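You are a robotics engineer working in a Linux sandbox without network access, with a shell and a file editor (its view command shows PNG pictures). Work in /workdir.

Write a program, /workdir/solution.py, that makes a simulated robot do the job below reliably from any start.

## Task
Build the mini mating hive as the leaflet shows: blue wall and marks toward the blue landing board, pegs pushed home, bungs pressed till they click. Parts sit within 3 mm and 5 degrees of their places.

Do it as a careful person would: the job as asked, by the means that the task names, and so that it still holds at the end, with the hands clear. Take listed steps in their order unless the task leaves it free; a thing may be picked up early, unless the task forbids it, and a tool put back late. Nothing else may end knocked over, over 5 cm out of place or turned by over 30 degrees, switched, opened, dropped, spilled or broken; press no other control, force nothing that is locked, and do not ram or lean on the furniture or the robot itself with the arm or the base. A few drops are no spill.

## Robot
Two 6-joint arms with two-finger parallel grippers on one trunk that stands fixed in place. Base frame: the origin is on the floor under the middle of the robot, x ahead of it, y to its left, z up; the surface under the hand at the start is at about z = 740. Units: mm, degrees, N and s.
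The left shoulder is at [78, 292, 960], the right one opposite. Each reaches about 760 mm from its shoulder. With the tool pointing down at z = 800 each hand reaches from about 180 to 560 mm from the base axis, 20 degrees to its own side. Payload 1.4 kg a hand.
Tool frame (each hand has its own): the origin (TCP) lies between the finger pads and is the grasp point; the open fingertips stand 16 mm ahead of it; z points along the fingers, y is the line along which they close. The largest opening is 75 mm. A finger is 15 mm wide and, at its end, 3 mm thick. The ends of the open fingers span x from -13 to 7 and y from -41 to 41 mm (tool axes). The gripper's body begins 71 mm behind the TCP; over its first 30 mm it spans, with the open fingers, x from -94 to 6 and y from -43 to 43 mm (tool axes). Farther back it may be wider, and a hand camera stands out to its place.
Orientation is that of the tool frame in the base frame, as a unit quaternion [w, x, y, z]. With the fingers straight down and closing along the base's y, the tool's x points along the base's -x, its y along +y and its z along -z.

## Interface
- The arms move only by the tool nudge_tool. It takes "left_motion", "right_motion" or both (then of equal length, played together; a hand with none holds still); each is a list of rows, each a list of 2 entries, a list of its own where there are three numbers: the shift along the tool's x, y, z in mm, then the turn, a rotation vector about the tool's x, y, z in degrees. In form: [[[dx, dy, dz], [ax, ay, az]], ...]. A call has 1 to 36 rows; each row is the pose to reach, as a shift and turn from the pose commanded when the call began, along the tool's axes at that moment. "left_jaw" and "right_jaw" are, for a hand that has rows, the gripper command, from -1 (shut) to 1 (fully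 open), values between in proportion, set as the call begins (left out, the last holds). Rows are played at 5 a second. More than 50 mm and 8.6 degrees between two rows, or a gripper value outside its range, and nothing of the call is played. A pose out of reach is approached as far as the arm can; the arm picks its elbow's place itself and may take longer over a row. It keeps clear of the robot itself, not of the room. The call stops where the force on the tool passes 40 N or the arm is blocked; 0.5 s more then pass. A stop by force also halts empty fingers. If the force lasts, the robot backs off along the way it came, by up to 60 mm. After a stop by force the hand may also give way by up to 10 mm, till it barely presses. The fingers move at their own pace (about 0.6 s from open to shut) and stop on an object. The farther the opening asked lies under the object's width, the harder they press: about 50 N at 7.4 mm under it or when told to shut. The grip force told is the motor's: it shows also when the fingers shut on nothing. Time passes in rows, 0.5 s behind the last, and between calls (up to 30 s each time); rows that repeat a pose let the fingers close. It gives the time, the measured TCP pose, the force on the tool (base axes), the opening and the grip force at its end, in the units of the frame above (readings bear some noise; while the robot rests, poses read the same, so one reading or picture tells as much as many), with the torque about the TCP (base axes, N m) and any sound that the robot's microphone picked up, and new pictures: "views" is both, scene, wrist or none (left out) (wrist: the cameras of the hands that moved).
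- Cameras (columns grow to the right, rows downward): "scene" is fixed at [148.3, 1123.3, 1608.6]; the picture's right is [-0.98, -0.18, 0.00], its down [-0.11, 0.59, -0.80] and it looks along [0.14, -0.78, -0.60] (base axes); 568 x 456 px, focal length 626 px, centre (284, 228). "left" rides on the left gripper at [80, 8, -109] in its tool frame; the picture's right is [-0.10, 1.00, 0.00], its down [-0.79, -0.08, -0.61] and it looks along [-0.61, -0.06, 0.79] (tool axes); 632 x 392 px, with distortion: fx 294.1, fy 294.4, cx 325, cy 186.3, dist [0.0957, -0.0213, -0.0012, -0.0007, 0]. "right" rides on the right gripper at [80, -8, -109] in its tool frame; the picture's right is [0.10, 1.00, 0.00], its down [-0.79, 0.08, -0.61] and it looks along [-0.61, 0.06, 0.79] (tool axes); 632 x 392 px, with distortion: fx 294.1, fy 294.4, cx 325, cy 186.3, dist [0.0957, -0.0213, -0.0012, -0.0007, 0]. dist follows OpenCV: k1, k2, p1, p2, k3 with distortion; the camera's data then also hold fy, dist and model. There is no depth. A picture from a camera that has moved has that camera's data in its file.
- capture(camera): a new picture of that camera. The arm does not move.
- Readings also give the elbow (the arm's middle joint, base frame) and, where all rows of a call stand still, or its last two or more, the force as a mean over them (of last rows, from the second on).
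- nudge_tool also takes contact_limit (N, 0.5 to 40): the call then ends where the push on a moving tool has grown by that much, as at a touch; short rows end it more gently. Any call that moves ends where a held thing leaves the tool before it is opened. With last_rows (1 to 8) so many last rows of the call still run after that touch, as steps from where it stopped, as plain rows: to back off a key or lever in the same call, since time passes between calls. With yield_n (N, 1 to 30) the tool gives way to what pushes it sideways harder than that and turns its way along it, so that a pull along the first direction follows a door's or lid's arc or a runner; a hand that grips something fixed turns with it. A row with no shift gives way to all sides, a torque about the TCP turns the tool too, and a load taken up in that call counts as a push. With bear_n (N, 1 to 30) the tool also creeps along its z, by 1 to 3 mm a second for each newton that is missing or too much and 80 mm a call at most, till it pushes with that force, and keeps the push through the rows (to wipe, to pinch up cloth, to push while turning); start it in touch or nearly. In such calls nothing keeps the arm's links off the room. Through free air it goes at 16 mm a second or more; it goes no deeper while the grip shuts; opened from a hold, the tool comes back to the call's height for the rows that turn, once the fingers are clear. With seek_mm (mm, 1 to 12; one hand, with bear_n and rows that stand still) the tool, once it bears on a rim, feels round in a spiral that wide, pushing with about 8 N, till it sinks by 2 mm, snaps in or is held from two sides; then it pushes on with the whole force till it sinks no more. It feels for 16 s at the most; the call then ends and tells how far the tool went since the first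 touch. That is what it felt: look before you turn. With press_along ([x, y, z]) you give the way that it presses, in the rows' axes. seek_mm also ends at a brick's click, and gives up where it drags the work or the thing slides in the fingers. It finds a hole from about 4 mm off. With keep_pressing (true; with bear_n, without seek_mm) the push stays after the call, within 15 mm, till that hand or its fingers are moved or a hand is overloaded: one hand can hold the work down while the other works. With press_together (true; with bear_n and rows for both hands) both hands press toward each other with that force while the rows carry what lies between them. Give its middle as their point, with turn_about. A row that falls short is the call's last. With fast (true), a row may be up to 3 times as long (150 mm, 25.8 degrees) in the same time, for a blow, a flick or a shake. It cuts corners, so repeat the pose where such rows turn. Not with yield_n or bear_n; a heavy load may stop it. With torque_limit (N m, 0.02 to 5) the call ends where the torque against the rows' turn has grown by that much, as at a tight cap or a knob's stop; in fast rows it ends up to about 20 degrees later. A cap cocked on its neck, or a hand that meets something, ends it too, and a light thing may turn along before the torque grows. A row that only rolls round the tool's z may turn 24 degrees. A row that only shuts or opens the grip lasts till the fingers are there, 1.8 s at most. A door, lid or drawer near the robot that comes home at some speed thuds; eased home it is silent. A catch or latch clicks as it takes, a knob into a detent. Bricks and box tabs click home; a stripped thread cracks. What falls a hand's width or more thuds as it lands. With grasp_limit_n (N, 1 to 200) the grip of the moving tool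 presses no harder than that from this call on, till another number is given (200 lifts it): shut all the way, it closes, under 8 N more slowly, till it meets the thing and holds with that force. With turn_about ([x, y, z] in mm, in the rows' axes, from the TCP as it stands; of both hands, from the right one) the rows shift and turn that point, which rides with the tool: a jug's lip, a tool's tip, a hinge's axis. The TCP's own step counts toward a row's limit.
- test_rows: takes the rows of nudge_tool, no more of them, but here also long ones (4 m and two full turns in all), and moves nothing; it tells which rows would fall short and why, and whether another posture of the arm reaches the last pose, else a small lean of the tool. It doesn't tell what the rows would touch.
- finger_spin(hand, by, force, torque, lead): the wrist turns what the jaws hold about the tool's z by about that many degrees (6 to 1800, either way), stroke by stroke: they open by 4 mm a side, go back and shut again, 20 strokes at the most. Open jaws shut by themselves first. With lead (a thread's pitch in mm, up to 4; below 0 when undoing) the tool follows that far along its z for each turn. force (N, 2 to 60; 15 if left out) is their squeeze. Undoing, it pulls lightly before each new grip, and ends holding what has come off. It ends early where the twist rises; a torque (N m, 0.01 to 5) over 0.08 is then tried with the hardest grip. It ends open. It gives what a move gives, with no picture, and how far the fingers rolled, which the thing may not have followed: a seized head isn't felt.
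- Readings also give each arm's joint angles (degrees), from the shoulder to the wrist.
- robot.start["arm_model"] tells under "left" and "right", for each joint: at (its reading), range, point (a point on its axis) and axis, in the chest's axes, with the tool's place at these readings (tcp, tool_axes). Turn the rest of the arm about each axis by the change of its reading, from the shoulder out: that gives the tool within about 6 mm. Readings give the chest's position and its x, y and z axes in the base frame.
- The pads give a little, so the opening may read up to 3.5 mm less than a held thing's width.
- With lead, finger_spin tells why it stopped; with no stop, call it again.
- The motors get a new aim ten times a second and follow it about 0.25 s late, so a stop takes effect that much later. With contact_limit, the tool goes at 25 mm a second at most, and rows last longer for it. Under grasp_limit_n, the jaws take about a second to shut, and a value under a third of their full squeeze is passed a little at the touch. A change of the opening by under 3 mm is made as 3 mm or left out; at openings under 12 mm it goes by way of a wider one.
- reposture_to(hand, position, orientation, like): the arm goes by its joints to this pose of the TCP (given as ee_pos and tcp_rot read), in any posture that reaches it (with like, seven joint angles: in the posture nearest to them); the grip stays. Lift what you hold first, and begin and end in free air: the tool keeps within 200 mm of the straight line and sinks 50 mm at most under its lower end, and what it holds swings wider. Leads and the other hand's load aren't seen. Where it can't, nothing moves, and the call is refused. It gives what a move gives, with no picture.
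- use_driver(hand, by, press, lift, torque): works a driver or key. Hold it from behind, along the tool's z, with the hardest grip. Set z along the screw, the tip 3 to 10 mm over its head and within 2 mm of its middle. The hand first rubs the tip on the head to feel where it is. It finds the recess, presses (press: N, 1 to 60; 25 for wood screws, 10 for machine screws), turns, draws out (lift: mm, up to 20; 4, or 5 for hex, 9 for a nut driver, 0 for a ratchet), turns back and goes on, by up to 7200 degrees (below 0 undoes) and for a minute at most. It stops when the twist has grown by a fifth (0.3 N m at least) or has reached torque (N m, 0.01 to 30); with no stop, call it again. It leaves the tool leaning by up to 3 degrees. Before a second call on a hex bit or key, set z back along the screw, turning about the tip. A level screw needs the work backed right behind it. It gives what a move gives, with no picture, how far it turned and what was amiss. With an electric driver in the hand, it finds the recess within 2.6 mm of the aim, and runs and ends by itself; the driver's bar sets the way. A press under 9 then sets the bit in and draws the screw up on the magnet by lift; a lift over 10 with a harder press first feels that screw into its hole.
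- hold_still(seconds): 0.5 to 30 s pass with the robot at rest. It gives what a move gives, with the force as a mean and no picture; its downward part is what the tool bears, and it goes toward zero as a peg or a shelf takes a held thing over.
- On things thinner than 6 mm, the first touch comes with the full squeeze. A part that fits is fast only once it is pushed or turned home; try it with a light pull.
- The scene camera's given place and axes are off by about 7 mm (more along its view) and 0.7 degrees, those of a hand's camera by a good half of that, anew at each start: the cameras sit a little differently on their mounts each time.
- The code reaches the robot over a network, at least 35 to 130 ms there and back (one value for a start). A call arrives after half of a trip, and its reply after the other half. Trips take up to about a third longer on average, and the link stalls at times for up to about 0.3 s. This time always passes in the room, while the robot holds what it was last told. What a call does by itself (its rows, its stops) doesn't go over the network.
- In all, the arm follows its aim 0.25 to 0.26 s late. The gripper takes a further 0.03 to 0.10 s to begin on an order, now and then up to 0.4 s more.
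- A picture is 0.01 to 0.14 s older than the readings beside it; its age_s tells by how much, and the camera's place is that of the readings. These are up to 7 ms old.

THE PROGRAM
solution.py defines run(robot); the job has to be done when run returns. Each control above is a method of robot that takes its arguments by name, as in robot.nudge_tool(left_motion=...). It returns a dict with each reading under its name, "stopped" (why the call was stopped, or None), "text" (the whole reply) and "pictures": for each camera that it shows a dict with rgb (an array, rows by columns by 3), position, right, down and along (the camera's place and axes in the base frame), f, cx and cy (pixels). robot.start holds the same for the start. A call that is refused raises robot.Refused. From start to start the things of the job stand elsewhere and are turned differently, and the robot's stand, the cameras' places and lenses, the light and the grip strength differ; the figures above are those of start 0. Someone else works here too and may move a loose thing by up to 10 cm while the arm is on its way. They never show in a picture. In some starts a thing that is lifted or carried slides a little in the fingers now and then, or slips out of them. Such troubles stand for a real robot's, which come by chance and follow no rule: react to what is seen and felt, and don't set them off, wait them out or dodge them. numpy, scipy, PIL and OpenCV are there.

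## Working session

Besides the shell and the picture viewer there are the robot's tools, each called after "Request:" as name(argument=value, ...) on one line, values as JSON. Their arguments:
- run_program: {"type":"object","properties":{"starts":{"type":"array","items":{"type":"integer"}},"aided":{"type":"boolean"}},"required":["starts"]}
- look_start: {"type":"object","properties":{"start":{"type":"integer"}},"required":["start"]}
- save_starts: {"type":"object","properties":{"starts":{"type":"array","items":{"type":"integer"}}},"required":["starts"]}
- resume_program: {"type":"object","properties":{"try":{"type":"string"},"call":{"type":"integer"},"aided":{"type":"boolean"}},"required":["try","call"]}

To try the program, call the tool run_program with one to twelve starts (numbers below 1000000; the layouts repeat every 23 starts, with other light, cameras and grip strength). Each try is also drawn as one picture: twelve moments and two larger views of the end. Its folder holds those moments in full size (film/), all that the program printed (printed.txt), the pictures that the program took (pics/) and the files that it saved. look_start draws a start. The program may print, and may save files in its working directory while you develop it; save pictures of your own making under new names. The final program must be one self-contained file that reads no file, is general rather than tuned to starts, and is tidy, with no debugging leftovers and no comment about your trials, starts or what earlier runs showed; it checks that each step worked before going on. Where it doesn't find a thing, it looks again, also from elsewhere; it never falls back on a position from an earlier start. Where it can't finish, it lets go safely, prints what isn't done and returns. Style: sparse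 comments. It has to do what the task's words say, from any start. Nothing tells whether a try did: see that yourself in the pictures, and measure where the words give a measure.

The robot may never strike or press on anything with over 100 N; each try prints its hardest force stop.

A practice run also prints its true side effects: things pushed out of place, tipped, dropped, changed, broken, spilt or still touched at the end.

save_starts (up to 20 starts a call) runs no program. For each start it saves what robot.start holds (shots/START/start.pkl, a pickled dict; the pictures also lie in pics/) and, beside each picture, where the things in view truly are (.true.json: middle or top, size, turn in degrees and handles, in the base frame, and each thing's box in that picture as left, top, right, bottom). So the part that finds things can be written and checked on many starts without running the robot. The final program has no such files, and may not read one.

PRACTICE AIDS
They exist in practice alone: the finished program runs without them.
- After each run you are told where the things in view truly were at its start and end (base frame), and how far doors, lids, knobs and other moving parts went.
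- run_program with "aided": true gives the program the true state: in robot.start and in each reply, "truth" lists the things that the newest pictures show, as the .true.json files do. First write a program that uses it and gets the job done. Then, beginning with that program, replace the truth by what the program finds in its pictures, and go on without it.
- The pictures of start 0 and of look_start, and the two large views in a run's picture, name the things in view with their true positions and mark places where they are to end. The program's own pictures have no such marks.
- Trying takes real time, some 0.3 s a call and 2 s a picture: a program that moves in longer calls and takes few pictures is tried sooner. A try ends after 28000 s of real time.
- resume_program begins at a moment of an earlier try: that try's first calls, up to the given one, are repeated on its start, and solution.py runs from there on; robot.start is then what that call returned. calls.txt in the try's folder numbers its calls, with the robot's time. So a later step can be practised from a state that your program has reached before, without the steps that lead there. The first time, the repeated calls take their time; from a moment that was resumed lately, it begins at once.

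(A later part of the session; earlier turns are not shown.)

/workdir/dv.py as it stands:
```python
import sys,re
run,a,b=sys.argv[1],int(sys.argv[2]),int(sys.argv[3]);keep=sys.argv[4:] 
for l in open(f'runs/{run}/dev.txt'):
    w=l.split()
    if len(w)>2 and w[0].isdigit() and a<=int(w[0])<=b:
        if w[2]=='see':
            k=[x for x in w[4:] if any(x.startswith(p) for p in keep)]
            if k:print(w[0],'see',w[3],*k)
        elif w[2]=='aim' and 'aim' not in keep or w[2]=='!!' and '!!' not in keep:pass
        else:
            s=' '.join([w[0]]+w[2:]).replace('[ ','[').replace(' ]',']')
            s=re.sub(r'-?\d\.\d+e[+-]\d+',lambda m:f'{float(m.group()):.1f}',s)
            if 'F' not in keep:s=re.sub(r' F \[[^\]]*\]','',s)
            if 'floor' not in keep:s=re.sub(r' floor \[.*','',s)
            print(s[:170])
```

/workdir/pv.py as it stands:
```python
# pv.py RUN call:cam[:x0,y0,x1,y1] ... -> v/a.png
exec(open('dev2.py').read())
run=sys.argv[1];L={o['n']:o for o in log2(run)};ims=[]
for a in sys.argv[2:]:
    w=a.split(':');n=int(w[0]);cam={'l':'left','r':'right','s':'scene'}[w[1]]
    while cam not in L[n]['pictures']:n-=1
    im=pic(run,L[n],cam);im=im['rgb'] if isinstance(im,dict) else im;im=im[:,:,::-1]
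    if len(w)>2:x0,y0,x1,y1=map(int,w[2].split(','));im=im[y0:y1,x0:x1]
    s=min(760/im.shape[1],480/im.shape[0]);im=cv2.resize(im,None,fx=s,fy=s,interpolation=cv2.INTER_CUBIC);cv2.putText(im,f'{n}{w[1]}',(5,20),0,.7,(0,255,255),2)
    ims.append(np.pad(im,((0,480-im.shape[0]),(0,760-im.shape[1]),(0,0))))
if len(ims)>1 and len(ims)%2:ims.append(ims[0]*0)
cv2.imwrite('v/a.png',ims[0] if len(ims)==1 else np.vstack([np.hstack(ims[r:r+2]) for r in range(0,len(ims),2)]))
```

```bash
cd /workdir; python3 dv.py 024_start15 288 322 | grep -v -E "aim" | cut -c1-150; rm -f v/a.png; python3 pv.py 024_start15 321:l 321:r 343:l 343:r
```

```text
288 pick cup left seat 2.7 lean 0,0 w 2.6000000000000014 [-40. 10. 105. 119. 119. -16.]
294 at grasp [0.5 -0.2 -1.4 -0.2 -0.1 -0.1] 12.100000000000001
295 width 1.9 2.6000000000000014 53.8
297 in hand [17.1 38.8 105.4 -118.8 -119.2 15.5]
297 move cup left seat 0.5
298 q left [37. 29. 66. 66. 88. -55.]
300 in hand [17.1 38.6 105.7 -118.8 -119.2 15.5]
302 in hand [17. 38.6 105.6 -118.8 -119.2 15.4]
302 line 152.8 [0.3 0.4 143.] [14. -0.2 0.1]
303 ENTER cup 128 try 0 ok 119.0 [-0.8 -0.4 109.3] [14. 0. 0.]
305 in hand [17. 38.6 105.7 -118.8 -119.1 15.5]
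305 line 123.4 [-2.3 -2.4 113.9] [13.5 0.4 0.]
308 in hand [16.9 38.6 105.7 -118.9 -119.2 15.4]
308 line 128.9 [-0.1 0.4 118.9] [14.3 -0.3 0.1]
309 ENTER cup 105 try 0 ok 100.6 [1.3 0.3 90.5] [14.4 -0.4 0.]
311 in hand [16.9 38.6 105.8 -118.8 -119.2 15.5]
311 line 9.0 [-0.6 0.1 8.9] [0. 0.2 0.]
313 in hand [16.9 38.6 105.8 -118.8 -119.2 15.5]
313 line 8.8 [1.5 1.8 8.5] [0.4 -0.3 0.]
314 ENTER cup 5 try 0 no 6.2 [2.1 2.7 5.5] [0.7 -0.5 0.]
315 PECK cup [0. 0.] no 4.5 [-0.5 -1.4 4.5] [-0. -0. 0.]
316 PECK cup [-0.5 0.4] ok 2.2 [0.7 0.6 1.9] [0.3 -0.2 -0.]
317 lowered 2.2 [1. 1.1 1.9] [0.3 -0.3 -0.]
318 lowered 1.1 [0.7 0.6 0.8] [0.3 -0.3 0.]
322 deviation [1.7 1.8] [1.2 0. 1.6 -0.4 -0.8 -1.6] 0.0
322 DONE cup
322 CHECKPOINT 7 cpu 119 rss 286
322 pick ladder right seat 3.5 lean 0,0 w 4.0 [-30. 0. 105. 0. 135. -0.]
```

```bash
cd /workdir && ls && cat mk.sh && wc -l src/*.py
```

```text
A.pkl
__pycache__
an1.py
an2.py
an3.py
an4.py
an5.py
an6.py
an7.py
an8.py
best.py
cal.pkl
cat.py
cmp2.py
cpl.py
dbg1.py
dbg2.py
det.py
det2.py
dev.py
dev2.py
dev3.py
dry.py
dv.py
dyn.py
dyn2.py
e1.py
e2.py
e3.py
ed.py
f1.py
f2.py
f3.py
fr.py
fr2.py
fr3.py
fr4.py
g1.py
g2.py
g3.py
g4.py
g5.py
g6.py
g7.py
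jl.py
k0.py
m1.py
m10.py
m2.py
m3.py
m4.py
m5.py
m6.py
m7.py
m8.py
m9.py
mk.sh
mont.py
mp.py
old
ov.py
pics
pnp.pkl
pv.py
q.py
q1.py
q2.py
rep.py
runs
sc.py
sf.py
shots
sm.py
small.py
solution.py
src
src_bak10
src_bak11
start0
sv.py
up.py
v
x1.py
x2.py
#!/bin/bash
cd /workdir; cat src/a_geom.py src/b_shape.py src/c_parts.py src/d_view.py src/e_world.py src/f_find.py src/g_space.py src/h_hand.py $(ls src/[i-m]_*.py 2>/dev/null) src/z_log.py src/$1.py > solution.py; python3 -m py_compile solution.py
   172 src/a_geom.py
   138 src/b_shape.py
   107 src/c_param.py
   143 src/c_parts.py
   162 src/d_view.py
   248 src/e_world.py
    37 src/exp.py
   304 src/f_find.py
   220 src/g_space.py
   209 src/h_hand.py
   249 src/i_site.py
   233 src/j_route.py
   207 src/k_fit.py
    38 src/kin.py
   343 src/l_job.py
    15 src/m_main.py
    29 src/t1.py
    51 src/t10.py
    29 src/t11.py
    47 src/t12.py
    32 src/t13.py
    42 src/t14.py
    32 src/t2.py
    25 src/t3.py
    46 src/t4.py
    19 src/t5.py
    25 src/t6.py
    18 src/t7.py
    27 src/t8.py
    17 src/t9.py
   101 src/vis0.py
    84 src/z_log.py
  3449 total
```

```bash
cd /workdir && cat src/g_space.py src/h_hand.py
```

```text
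# ---------------------------------------------------------------- room to move (boxes: their poses and half sizes)

MM_PER_DEGREE = np.array([8, 8, 7, 4, 3.5, 2.5])
LINK_BLOCKS = {1: extent(-42, 42, -45, 45, 140, 300), 2: extent(-42, 245, -42, 42, -38, 95), 3: extent(-75, 75, -42, 42, -110, 40)}
HAND_BLOCKS = np.array([extent(-97, 9, -47, 47, -104, -64), extent(-82, -6, -38, 38, -170, -104),
                        extent(-6, 62, -24, 24, -160, -104), extent(58, 104, -28, 28, -142, -90)])


def finger_blocks():
    z, back, _, outer = np.array(FINGER[::-1]).T
    cuts = [16, 11, 4, -8, -18, -28, -38, -70]
    return np.array([extent(np.interp(low, z, back), 6.5, 0, np.interp(low, z, outer), low, high) for high, low in zip(cuts, cuts[1:])])


FINGER_BLOCKS = finger_blocks()


def placed(T, blocks):
    boxes = np.repeat(T[..., None, :, :], blocks.shape[-2], -3)
    boxes[..., :3, 3] += (T[..., None, :3, :3] @ blocks[..., :3, None])[..., 0]
    return boxes, np.broadcast_to(blocks[..., 3:], boxes.shape[:-2] + (3,))


def joined(boxes):
    return np.concatenate([T for T, _ in boxes], -3), np.concatenate([half for _, half in boxes], -2)


def hand_boxes(T, opening):
    finger = FINGER_BLOCKS + np.asarray(opening)[..., None, None] * [0, .5, 0, 0, 0, 0]
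    return joined([placed(T, finger), placed(T, finger * [1, -1, 1, 1, 1, 1]), placed(T, HAND_BLOCKS)])


def arm_boxes(arm, q, opening, load=None):
    """Boxes of an arm at these motor angles; load is (shape, its pose in the tool)."""
    frames = [arm.base() @ frame for frame in links(arm.side, arm.true_angles(q, 0))]
    boxes = [hand_boxes(frames[6], opening)] + [placed(frames[k], block[None]) for k, block in LINK_BLOCKS.items()]
    return joined(boxes + ([placed(frames[6] @ load[1], load[0].blocks)] if load else []))


def separation(A, a, B, b):
    """The widest gap between pairs of boxes along any separating axis; negative where they overlap."""
    M = inv(A) @ B
    R, Q, t, i, j = M[:, :3, :3], abs(M[:, :3, :3]), M[:, :3, 3:], [1, 2, 0], [2, 0, 1]
    a, b = a[:, :, None], b[:, None, :]
    faces_a = abs(t) - a - (Q * b).sum(2, keepdims=True)
    faces_b = abs((t * R).sum(1, keepdims=True)) - b - (Q * a).sum(1, keepdims=True)
    edges = abs(t[:, j] * R[:, i] - t[:, i] * R[:, j]) - a[:, i] * Q[:, j] - a[:, j] * Q[:, i] - b[:, :, i] * Q[:, :, j] - b[:, :, j] * Q[:, :, i]
    edges = np.where(Q < .999, edges / np.sqrt(np.maximum(1 - Q * Q, 1e-3)), -1e3)
    return np.maximum(np.maximum(faces_a, faces_b), edges).max((1, 2), initial=-1e3)


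def clearance(movers, obstacles, reach=30.):
    """For each row of moving boxes the least gap to the obstacles, up to the reach."""
    (A, a), (B, b), result = movers, obstacles, np.full(len(movers[0]), float(reach))
    span = (abs(B[:, :3, :3]) @ b[..., None])[..., 0] + reach
    for first in range(0, len(A), 200):
        T, half = A[first:first + 200].reshape(-1, 4, 4), a[first:first + 200].reshape(-1, 3)
        size = (abs(T[:, :3, :3]) @ half[..., None])[..., 0]
        low, high = T[:, :3, 3] - size, T[:, :3, 3] + size
        near = np.flatnonzero(((B[:, :3, 3] + span > np.fmin.reduce(low)) & (B[:, :3, 3] - span < np.fmax.reduce(high))).all(1))
        touching = True
        for k in range(3):
            touching = touching & (B[near, k, 3] + span[near, k] > low[:, k, None]) & (B[near, k, 3] - span[near, k] < high[:, k, None])
        i, j = np.nonzero(touching)
        np.minimum.at(result, first + i // A.shape[1], separation(T[i], half[i], B[near[j]], b[near[j]]))
    return result


def strain(q):
    """How awkward a posture is; infinite where the arm cannot hold it."""
    spare = np.minimum(q - np.maximum(Q_MIN, [-120, -45, 33, -90, 20, -120]), np.minimum(Q_MAX, [120, 120, 170, 90, 160, 120]) - q)
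    cost = (np.maximum(1 - spare / [20, 20, 20, 8, 25, 15], 0) ** 2).sum(-1) + (abs(q[..., 4] - 90) / 70) ** 2
    return np.where((spare > .5).all(-1), cost, np.inf)


def find_path(side, start, goal, room):
    """Postures from start to goal between which straight moves keep clear; room gives the clearance of postures."""
    ends = np.array([start, goal])
    cramped = room(ends)

    def free(q):
        ramps = .7 * cramped - 1 + margin / 120 * cdist(q * MM_PER_DEGREE, ends * MM_PER_DEGREE)
        return room(q) >= np.minimum(ramps.min(1), margin)

    def passable(a, b):
        q = np.linspace(a, b, int(norm((a - b) * MM_PER_DEGREE) / 14) + 3)[1:-1]
        return free(q[len(q) // 6::len(q) // 3 + 1]).all() and free(q).all()

    for count, margin in ((150, 22), (400, 20), (600, 13)):
        if passable(start, goal):
            return ends
        along, size = np.clip(rng.uniform(-.5, 1.5, (count, 1)), 0, 1), rng.uniform(0, count / 250, (count, 1))
        Ts = forward(side, start + along * (goal - start))
        Ts[:, :3, 3] += rng.normal(size=(count, 3)) * 60 * size + rng.uniform(10, 180, (count, 1)) * UP
        nodes = inverse(side, Ts) + rng.normal(size=(count, 6)) * [4, 4, 6, 14, 12, 18] * size
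        nodes[:, 3] = np.minimum(nodes[:, 3], 84)
        nodes = nodes[strain(nodes) < 3]
        nodes = np.vstack([ends, nodes[free(nodes)]])
        lengths, proven = cdist(nodes * MM_PER_DEGREE, nodes * MM_PER_DEGREE) ** 1.15 + 150, set()
        for _ in range(count):
            previous, path = dijkstra(lengths, indices=0, return_predecessors=True)[1], [1]
            if previous[1] < 0:
                break
            while path[0]:
                path.insert(0, previous[path[0]])
            for a, b in zip(path, path[1:]):
                if (a, b) not in proven and not passable(nodes[a], nodes[b]):
                    lengths[a, b] = lengths[b, a] = 0
                    break
                proven.add((a, b))
            else:
                return nodes[path]
    return None


# ---------------------------------------------------------------- grasps

PAD = np.array([(x, 0, z) for z in np.arange(15, -14, -2.) for x in np.arange(5.5, -26, -2) if x > -5.8 - .75 * (16 - z)])
HAND_CORNERS = np.array([(6.5, 0, 16), (-9, 0, 16), (-97, 47, -64), (9, 47, -64), (104, 28, -90)]).T
FINGER_PLAY, HOVER = 9.5, 55.


def backed(distance):
    return pose([0, 0, -distance])


def skewing(skew):
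    """A hard to reach part is pinched with the hand leaning out or twisted; it swings square as the fingers close."""
    return pose([0, 0, 10], rot([skew[0], 0, skew[1]])) @ pose([0, 0, -10])


def skewed_width(width, skew):
    return width / np.cos(norm(skew) * RAD) + 16 * np.tan(norm(skew) * RAD)


def fits_round(shape, poses, widths):
    """Whether the open hand can come to these poses without touching the part."""
    rooms = [clearance(hand_boxes(poses @ backed(d), widths + FINGER_PLAY), placed(np.eye(4), shape.blocks), 3) for d in (0, 15, 35)]
    return np.min(rooms, 0) > 1.2


@functools.lru_cache(None)
def grasps_of(shape):
    """Tool poses in the part's frame, with the width they pinch, a cost for how badly they hold and the block between the pads."""
    found = []
    for (axis, block, rounded), angle, flip in itertools.product(shape.grips, range(0, 360, 15), (1, -1)):
        centre, half, y = block[:3], block[3:], np.eye(3)[axis] * flip
        z = rot(np.eye(3)[axis] * angle) @ np.eye(3)[axis - 1]
        x = np.cross(y, z)
        across = abs(x) @ half
        for offset in np.linspace(-across, across, 2 * int(np.clip(across / 3.5, 2, 7)) + 1)[1:-1]:
            line = centre + offset * x + np.arange(-150, 150.)[:, None] * z
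            inside = line[(abs(line - centre) <= half + .01).all(1)]
            for depth in [d for d in (4 if len(inside) < 8 or half[axis] > 8 else 5.5, 8, 12, 17, 25) if d < len(inside) + 6 and len(inside)]:
                T = pose(inside[0] + (depth - 16) * z, np.c_[x, y, z])
                touch = apply(T, PAD)
                touch = touch[(abs(touch - centre) <= half + .01).all(1)]
                sideways = (touch - centre)[:, 1 - axis]
                if len(touch) >= 7 and (not rounded or min(sideways.max(), -sideways.min()) > 2.4):
                    lever = norm(touch.mean(0) - shape.weight_centre)
                    cost = 14 / len(touch) + 2 / norm(touch.std(0)) + (lever / 70) ** 2 + .15 * (angle % 90 > 0) + .8 * (depth == 5.5)
                    found.append((T, 2 * half[axis], cost, block))
    poses, widths, costs, blocks = map(np.array, zip(*found))
    keep = fits_round(shape, poses, widths) & (costs < 5)
    return poses[keep], widths[keep], costs[keep], blocks[keep]


@functools.lru_cache(None)
def skew_costs(shape, skew):
    """What a skew adds to the cost of each grasp; infinite where a pad would miss its face."""
    poses, widths, costs, blocks = grasps_of(shape)
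    if not any(skew):
        return 0 * costs
    tools = poses @ skewing(skew)
    pads = PAD @ tools[:, :3, :3].transpose(0, 2, 1) + (tools[:, :3, 3] - blocks[:, :3])[:, None]
    usable = fits_round(shape, tools, skewed_width(widths, skew))
    for side in (.5, -.5):
        travel = (side * widths[:, None] - (pads * poses[:, None, :3, 1]).sum(2)) / np.cos(norm(skew) * RAD)
        usable &= (abs(pads + travel[..., None] * tools[:, None, :3, 1]) <= blocks[:, None, 3:] + .1).all(2).sum(1) >= 6
    return np.where(usable, 2 + norm(skew) * (5 + costs) / 30 + bool(skew[1]) * shape.radius / 40, np.inf)


def way_between(T, end):
    """The motions that take a part from a pose part of the way, and all the way, to another."""
    return np.array([blend(T, end, .4), end]) @ inv(T)


def lifting(height):
    return way_between(np.eye(4), pose(height * UP))


def reach_costs(hand, tools, widths, out):
    """The strain of holding a part with the tool at these poses, of backing off, and of taking the part along a way out."""
    x, y, z, height = (tools[..., 2, k, None] for k in range(4))
    lowest = (height + x * HAND_CORNERS[0] + z * HAND_CORNERS[2] - abs(y) * np.maximum(HAND_CORNERS[1], (widths[:, None] + FINGER_PLAY) / 2 + 3)).min(-1)
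    costs, chosen = np.full(lowest.shape, np.inf), (lowest > TABLE_Z + .8) & (z[..., 0] < .5)
    costs[chosen] = strain(hand.angles_for(tools[chosen]))
    chosen = np.isfinite(costs)
    costs[chosen] += (strain(hand.angles_for(tools[chosen] @ backed(HOVER))) + strain(hand.angles_for(out[1] @ tools[chosen]))) / 3
    return costs


def crowding(hand, tools, widths, out, obstacles, leeway=0):
    """A cost for how little room the hand has at these poses and on its ways to them."""
    room = np.full(len(tools), 8.)
    for moved, back, extra in ((np.eye(4), 0, 0), (np.eye(4), 18, 1), (np.eye(4), HOVER, 6), (out[0], 0, 1), (out[1], 0, 3)):
        alive = np.flatnonzero(room > .8)
        q = hand.angles_for(moved @ tools[alive] @ backed(back))
        room[alive] = np.minimum(room[alive], clearance(arm_boxes(hand, q, widths[alive] + FINGER_PLAY), obstacles, 8 + extra) - extra + leeway)
    return np.where(room > .8, 3 / np.maximum(room, .8) - .375, np.inf)


def hold_costs(hand, Ts, poses, widths, out, obstacles, extra=0, leeway=0):
    """For each grasp the least cost over these alternative poses of the part, and which pose has it."""
    tools = Ts[:, None] @ poses
    costs = reach_costs(hand, tools, widths, out) + extra
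    i, j = np.nonzero(np.isfinite(costs))
    costs[i, j] += crowding(hand, tools[i, j], widths[j], out, obstacles, leeway)
    return costs.min(0), costs.argmin(0)

# ---------------------------------------------------------------- moving a hand

STANDOFF, SHOULDER = 4.5, np.eye(6)[1]


def eased(count):
    return (1 - np.cos(np.pi * np.arange(1, count + 1) / count)) / 2


class Trouble(Exception):
    """A step did not go as planned."""


class NoWay(Trouble):
    """An arm cannot get to a pose."""


class Mislaid(Trouble):
    def __init__(self, part):
        super().__init__(f"the {part.name} is not where it was thought to be")
        self.part = part


class Hand(ArmModel):
    """A joint slides when its command leads it by its friction, and rests when the command is on it. The friction is learnt on the way."""
    STIFFNESS = np.array([80, 80, 80, 10, 10, 10]) * RAD * 1000
    EXTRA_LAG = np.array([.1, 0, 0, .45, .4, .45])
    SCATTER = np.array([.8, .8, .8, .08, .08, .08])

    def __init__(self, world, name, robot):
        super().__init__(world, name)
        self.robot, self.load, self.width, self.adrift, self.clicked = robot, None, 0., False, False
        self.learnt, self.doubt = np.r_[np.ones(6), np.zeros(7)], np.diag(np.r_[[.13] * 6, [.06] * 6, 0] ** 2)
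        world.arms.append(self)
        self.read(robot.start)

    def read(self, reply):
        super().read(reply)
        self.reply, self.posture = reply, (self.q, self.play, self.opening)

    def take_in(self, reply):
        self.clicked |= "snap" in reply["text"] or "click" in reply["text"]
        for hand in self.world.arms:
            hand.read(reply)
            if reply["stopped"] or f"{hand.name} hand out of reach" in reply["text"]:
                hand.command, hand.adrift = hand.q, True

    @property
    def empty(self):
        return self.opening < 1.1

    def carry(self, part, width=0.):
        self.load, self.width = part, width or self.width
        self.doubt[12] = self.doubt[:, 12] = 0
        self.learnt[12] = part.shape.weight if part else 0
        self.doubt[12, 12] = (self.learnt[12] / 2) ** 2

    def boxes(self, q, opening=None):
        return arm_boxes(self, q, self.opening if opening is None else opening, self.load and (self.load.shape, self.load.local))

    def motion(self, q, points):
        """How points of the tool frame move for one degree of each joint."""
        twists, points = joint_twists(self.side, q), apply(forward(self.side, q), np.reshape(points, (-1, 3)))
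        return twists[:3] + np.cross(twists[3:].T, points[:, None]).transpose(0, 2, 1) * RAD

    def give(self, q, point, force):
        """The lead of the commands that makes a point of the tool push with this force."""
        return force @ self.motion(q, point)[0] / RAD / self.STIFFNESS

    def lead(self, q, ways):
        """The lead that slides the joints these ways, and how it depends on what is learnt."""
        lever = self.motion(q, [-44, 0, -136])[0, 2] / RAD / 1000
        friction = [.59, .04, .45, .78, .73, .88] + abs(lever) * [0, 3.8, 1.9, 4.1, 20, 0]
        weight = self.give(q, apply(self.load.local, self.load.shape.weight_centre), UP) if self.load else np.zeros(6)
        terms = np.c_[np.diag(ways * friction), np.eye(6), weight]
        return terms @ self.learnt + lever * [0, .6, .77, .65, 11, 0], terms

    def scatter(self, q):
        """Covariance of where the sliding joints end up."""
        J = np.linalg.inv(adjoint(inv(forward(self.side, q))) @ joint_twists(self.side, q)) * self.SCATTER
        return J @ J.T + .07 ** 2 * np.eye(6)

    def nudge(self, rows, opening=None, **options):
        if opening is not None:
            options[self.name + "_jaw"] = float(np.clip(opening / 37.5 - 1, -1, 1))
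        options[self.name + "_motion"] = [[row[:3].tolist(), row[3:].tolist()] for row in rows]
        self.take_in(self.robot.nudge_tool(**options))

    def send(self, commands, opening=None):
        commands = np.clip(commands, Q_MIN - .4, Q_MAX + .4)
        if not np.isfinite(commands).all():
            raise Trouble("a pose is out of reach")
        for first in range(0, len(commands), 36):
            self.regain_track()
            batch, before = commands[first:first + 36], self.command
            self.command = batch[-1]
            try:
                self.nudge([untwist(inv(forward(self.side, before)) @ T) for T in forward(self.side, batch)], None if first else opening, fast=True)
            except self.robot.Refused as reason:
                self.command, self.adrift = before, True
                raise Trouble(f"the {self.name} arm refused a move: {reason}")
            if self.reply["stopped"]:
                raise Trouble(f"the {self.name} arm {self.reply['stopped']}")
            if self.load and self.empty:
                raise Mislaid(self.load)

    def regain_track(self):
        """Rows count from the command, which a stop changes. This sets it to the present pose."""
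        if self.adrift:
            position, orientation, angles = (list(self.reply[f"{self.name}_{key}"]) for key in ("ee_pos", "tcp_rot", "joint angles"))
            with contextlib.suppress(self.robot.Refused):
                reply = self.robot.reposture_to(hand=self.name, position=position, orientation=orientation, like=angles)
                self.command, self.adrift = self.q, False
                self.take_in(reply)

    def drive(self, path, opening=None, free=False, extra=0):
        """Goes through these postures, one a row. Joints that would hardly move are left at rest."""
        path = np.vstack([self.link, path])
        if not np.isfinite(path).all():
            raise Trouble("a pose is out of reach")
        path = np.where(np.ptp(path, axis=0) > .06, path, path[0])
        steps = np.diff(np.vstack([path[0], path, path[-1]]), axis=0)
        ways = np.sign(np.where(steps[:-1] != 0, steps[:-1], steps[1:]))
        commands = path + [self.lead(q, way)[0] for q, way in zip(path, ways)] + extra
        commands[1:-1] += self.EXTRA_LAG * (steps[1:-2] + steps[2:-1]) / 2
        self.send(np.vstack([commands, commands[-1]]), opening)
        slid = (ways[-1] != 0) & (ways[-1] * (path[-1] - path[max(len(path) - 4, 0)]) > .15)
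        if free and slid.any():
            H, miss = self.lead(path[-1], ways[-1])[1][slid], (path[-1] - self.link)[slid]
            self.doubt += np.diag(np.r_[[.008] * 12, 0] ** 2)
            precision = np.linalg.inv(H @ self.doubt @ H.T + self.scatter(path[-1])[np.ix_(slid, slid)])
            surprise = miss @ precision @ miss
            gain = self.doubt @ H.T @ precision / max(1, surprise / 10) * (surprise < 40)
            self.learnt, self.doubt = self.learnt + gain @ miss, self.doubt - gain @ H @ self.doubt
            self.adrift |= bool(surprise > 60)
            if surprise > 40: say("   surprise", round(surprise), miss.round(1), slid * 1)  #dev

    def follow(self, path, opening=None):
        rows = []
        for a, b in zip(path, path[1:]):
            shift, turn = gap(forward(self.side, a), forward(self.side, b))
            rows += [a + (b - a) * share for share in eased(int(max(shift / 40, turn / 9, abs(b - a).max() / 8)) + 3)]
        self.drive(rows, opening)

    def line(self, start, T):
        """Postures that take the tool straight from a posture to a pose."""
        begin = self.tool_at(start)
        shift, turn = gap(begin, T)
        shares = eased(int(np.sqrt(max(shift, 3 * turn))) + 1)
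        path = self.angles_for(np.array([blend(begin, T, share) for share in shares]))
        return path + np.outer(1 - shares, start - self.angles_for(begin))

    def glide(self, T, opening=None, free=True):
        self.drive(self.line(self.link, T), opening, free)

    def aim(self, points, goals, axes, slack, usual, beyond):
        """Trims the arm until the shoulder alone would lower points of the tool to their goals. Gives its step to there and beyond."""
        for tries in range(9):
            A, b = axes @ self.motion(self.link, points), (goals - apply(self.T, points)) @ axes.T
            rate, height = A[:, 2].mean(0), -b[:, 2].mean()
            rise = SHOULDER / rate[1]
            A, b = (A - (A @ rise)[..., None] * rate) / slack[:, None], (b + height * A @ rise) / slack
            say("      aim", abs(b).max(0).round(1), round(height, 1), (usual - self.link + height * rise).round(1))  #dev
            if abs(b).max() < 1 + max(tries - 4, 0) / 4 or tries == 8:
                return -(height + beyond) * rise
            change = self.best_trim(A.reshape(-1, 6) / np.sqrt(len(b)), b.ravel() / np.sqrt(len(b)), usual - self.link)
            if not STANDOFF - 1.5 < height + rate @ change < STANDOFF + 2.5:
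                change += rise * (STANDOFF - height - rate @ change)
            self.drive([self.link + .7 * change, self.link + change], free=True)

    def best_trim(self, A, b, stray):
        """The change of a few joints that best solves A @ change = b, as each joint that moves adds its scatter."""
        options, scatter = [], self.scatter(self.link)
        for chosen in map(np.array, itertools.product((False, True), repeat=6)):
            if chosen.any() and not chosen[1]:
                B = A * chosen
                change = np.linalg.solve(B.T @ B + np.eye(6) / 2, B.T @ b + stray * chosen / 2)
                cost = norm(b - B @ change) ** 2 + (np.trace(B @ scatter @ B.T) + norm(stray - change) ** 2) / 2
                options.append((cost + 9 * (abs(change[chosen]).min() < .07), change))
        return min(options, key=lambda option: option[0])[1]

    def swing(self, q, point, shift):
        """The turn of shoulder and wrist that shifts a point of the tool."""
        return np.linalg.solve(self.motion(q, point)[0][:, [1, 3, 4]], shift) @ np.eye(6)[[1, 3, 4]]

    def rises(self, q, point, way):
        """1 if swinging the wrist along this way lifts a point of the tool, -1 if it lowers it."""
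        return 1 if self.swing(q, point, way)[1] > 0 else -1

    def bear(self, point, force, shift=np.zeros(3)):
        """Pushes with a point of the tool while shoulder and wrist shift it a little."""
        q, step = self.link, self.swing(self.link, point, shift)
        ways = np.sign(step + SHOULDER * .03)
        command = q + step + self.lead(q, ways)[0] + self.give(q, point, force)
        self.send(self.command + np.outer([.25, .45, .6, .75, .9, 1, 1], command - self.command))

    def click_home(self, point):
        """Presses down with a point of the tool, harder and harder, till something clicks or the wrist can do no more."""
        for force in range(4, 33, 4):
            if not self.clicked and abs(self.give(self.link, point, force * UP)).max() < 11.5:
                self.bear(point, -force * UP)
                say("   pressed", force, self.T[2, 3].round(1), self.reply[self.name + "_wrist_force"], self.clicked)  #dev

    def set_jaw(self, opening, **options):
        self.nudge([np.zeros(6)], opening, **options)

    def relax(self):
        self.send([self.link + self.lead(self.link, np.zeros(6))[0]])
```

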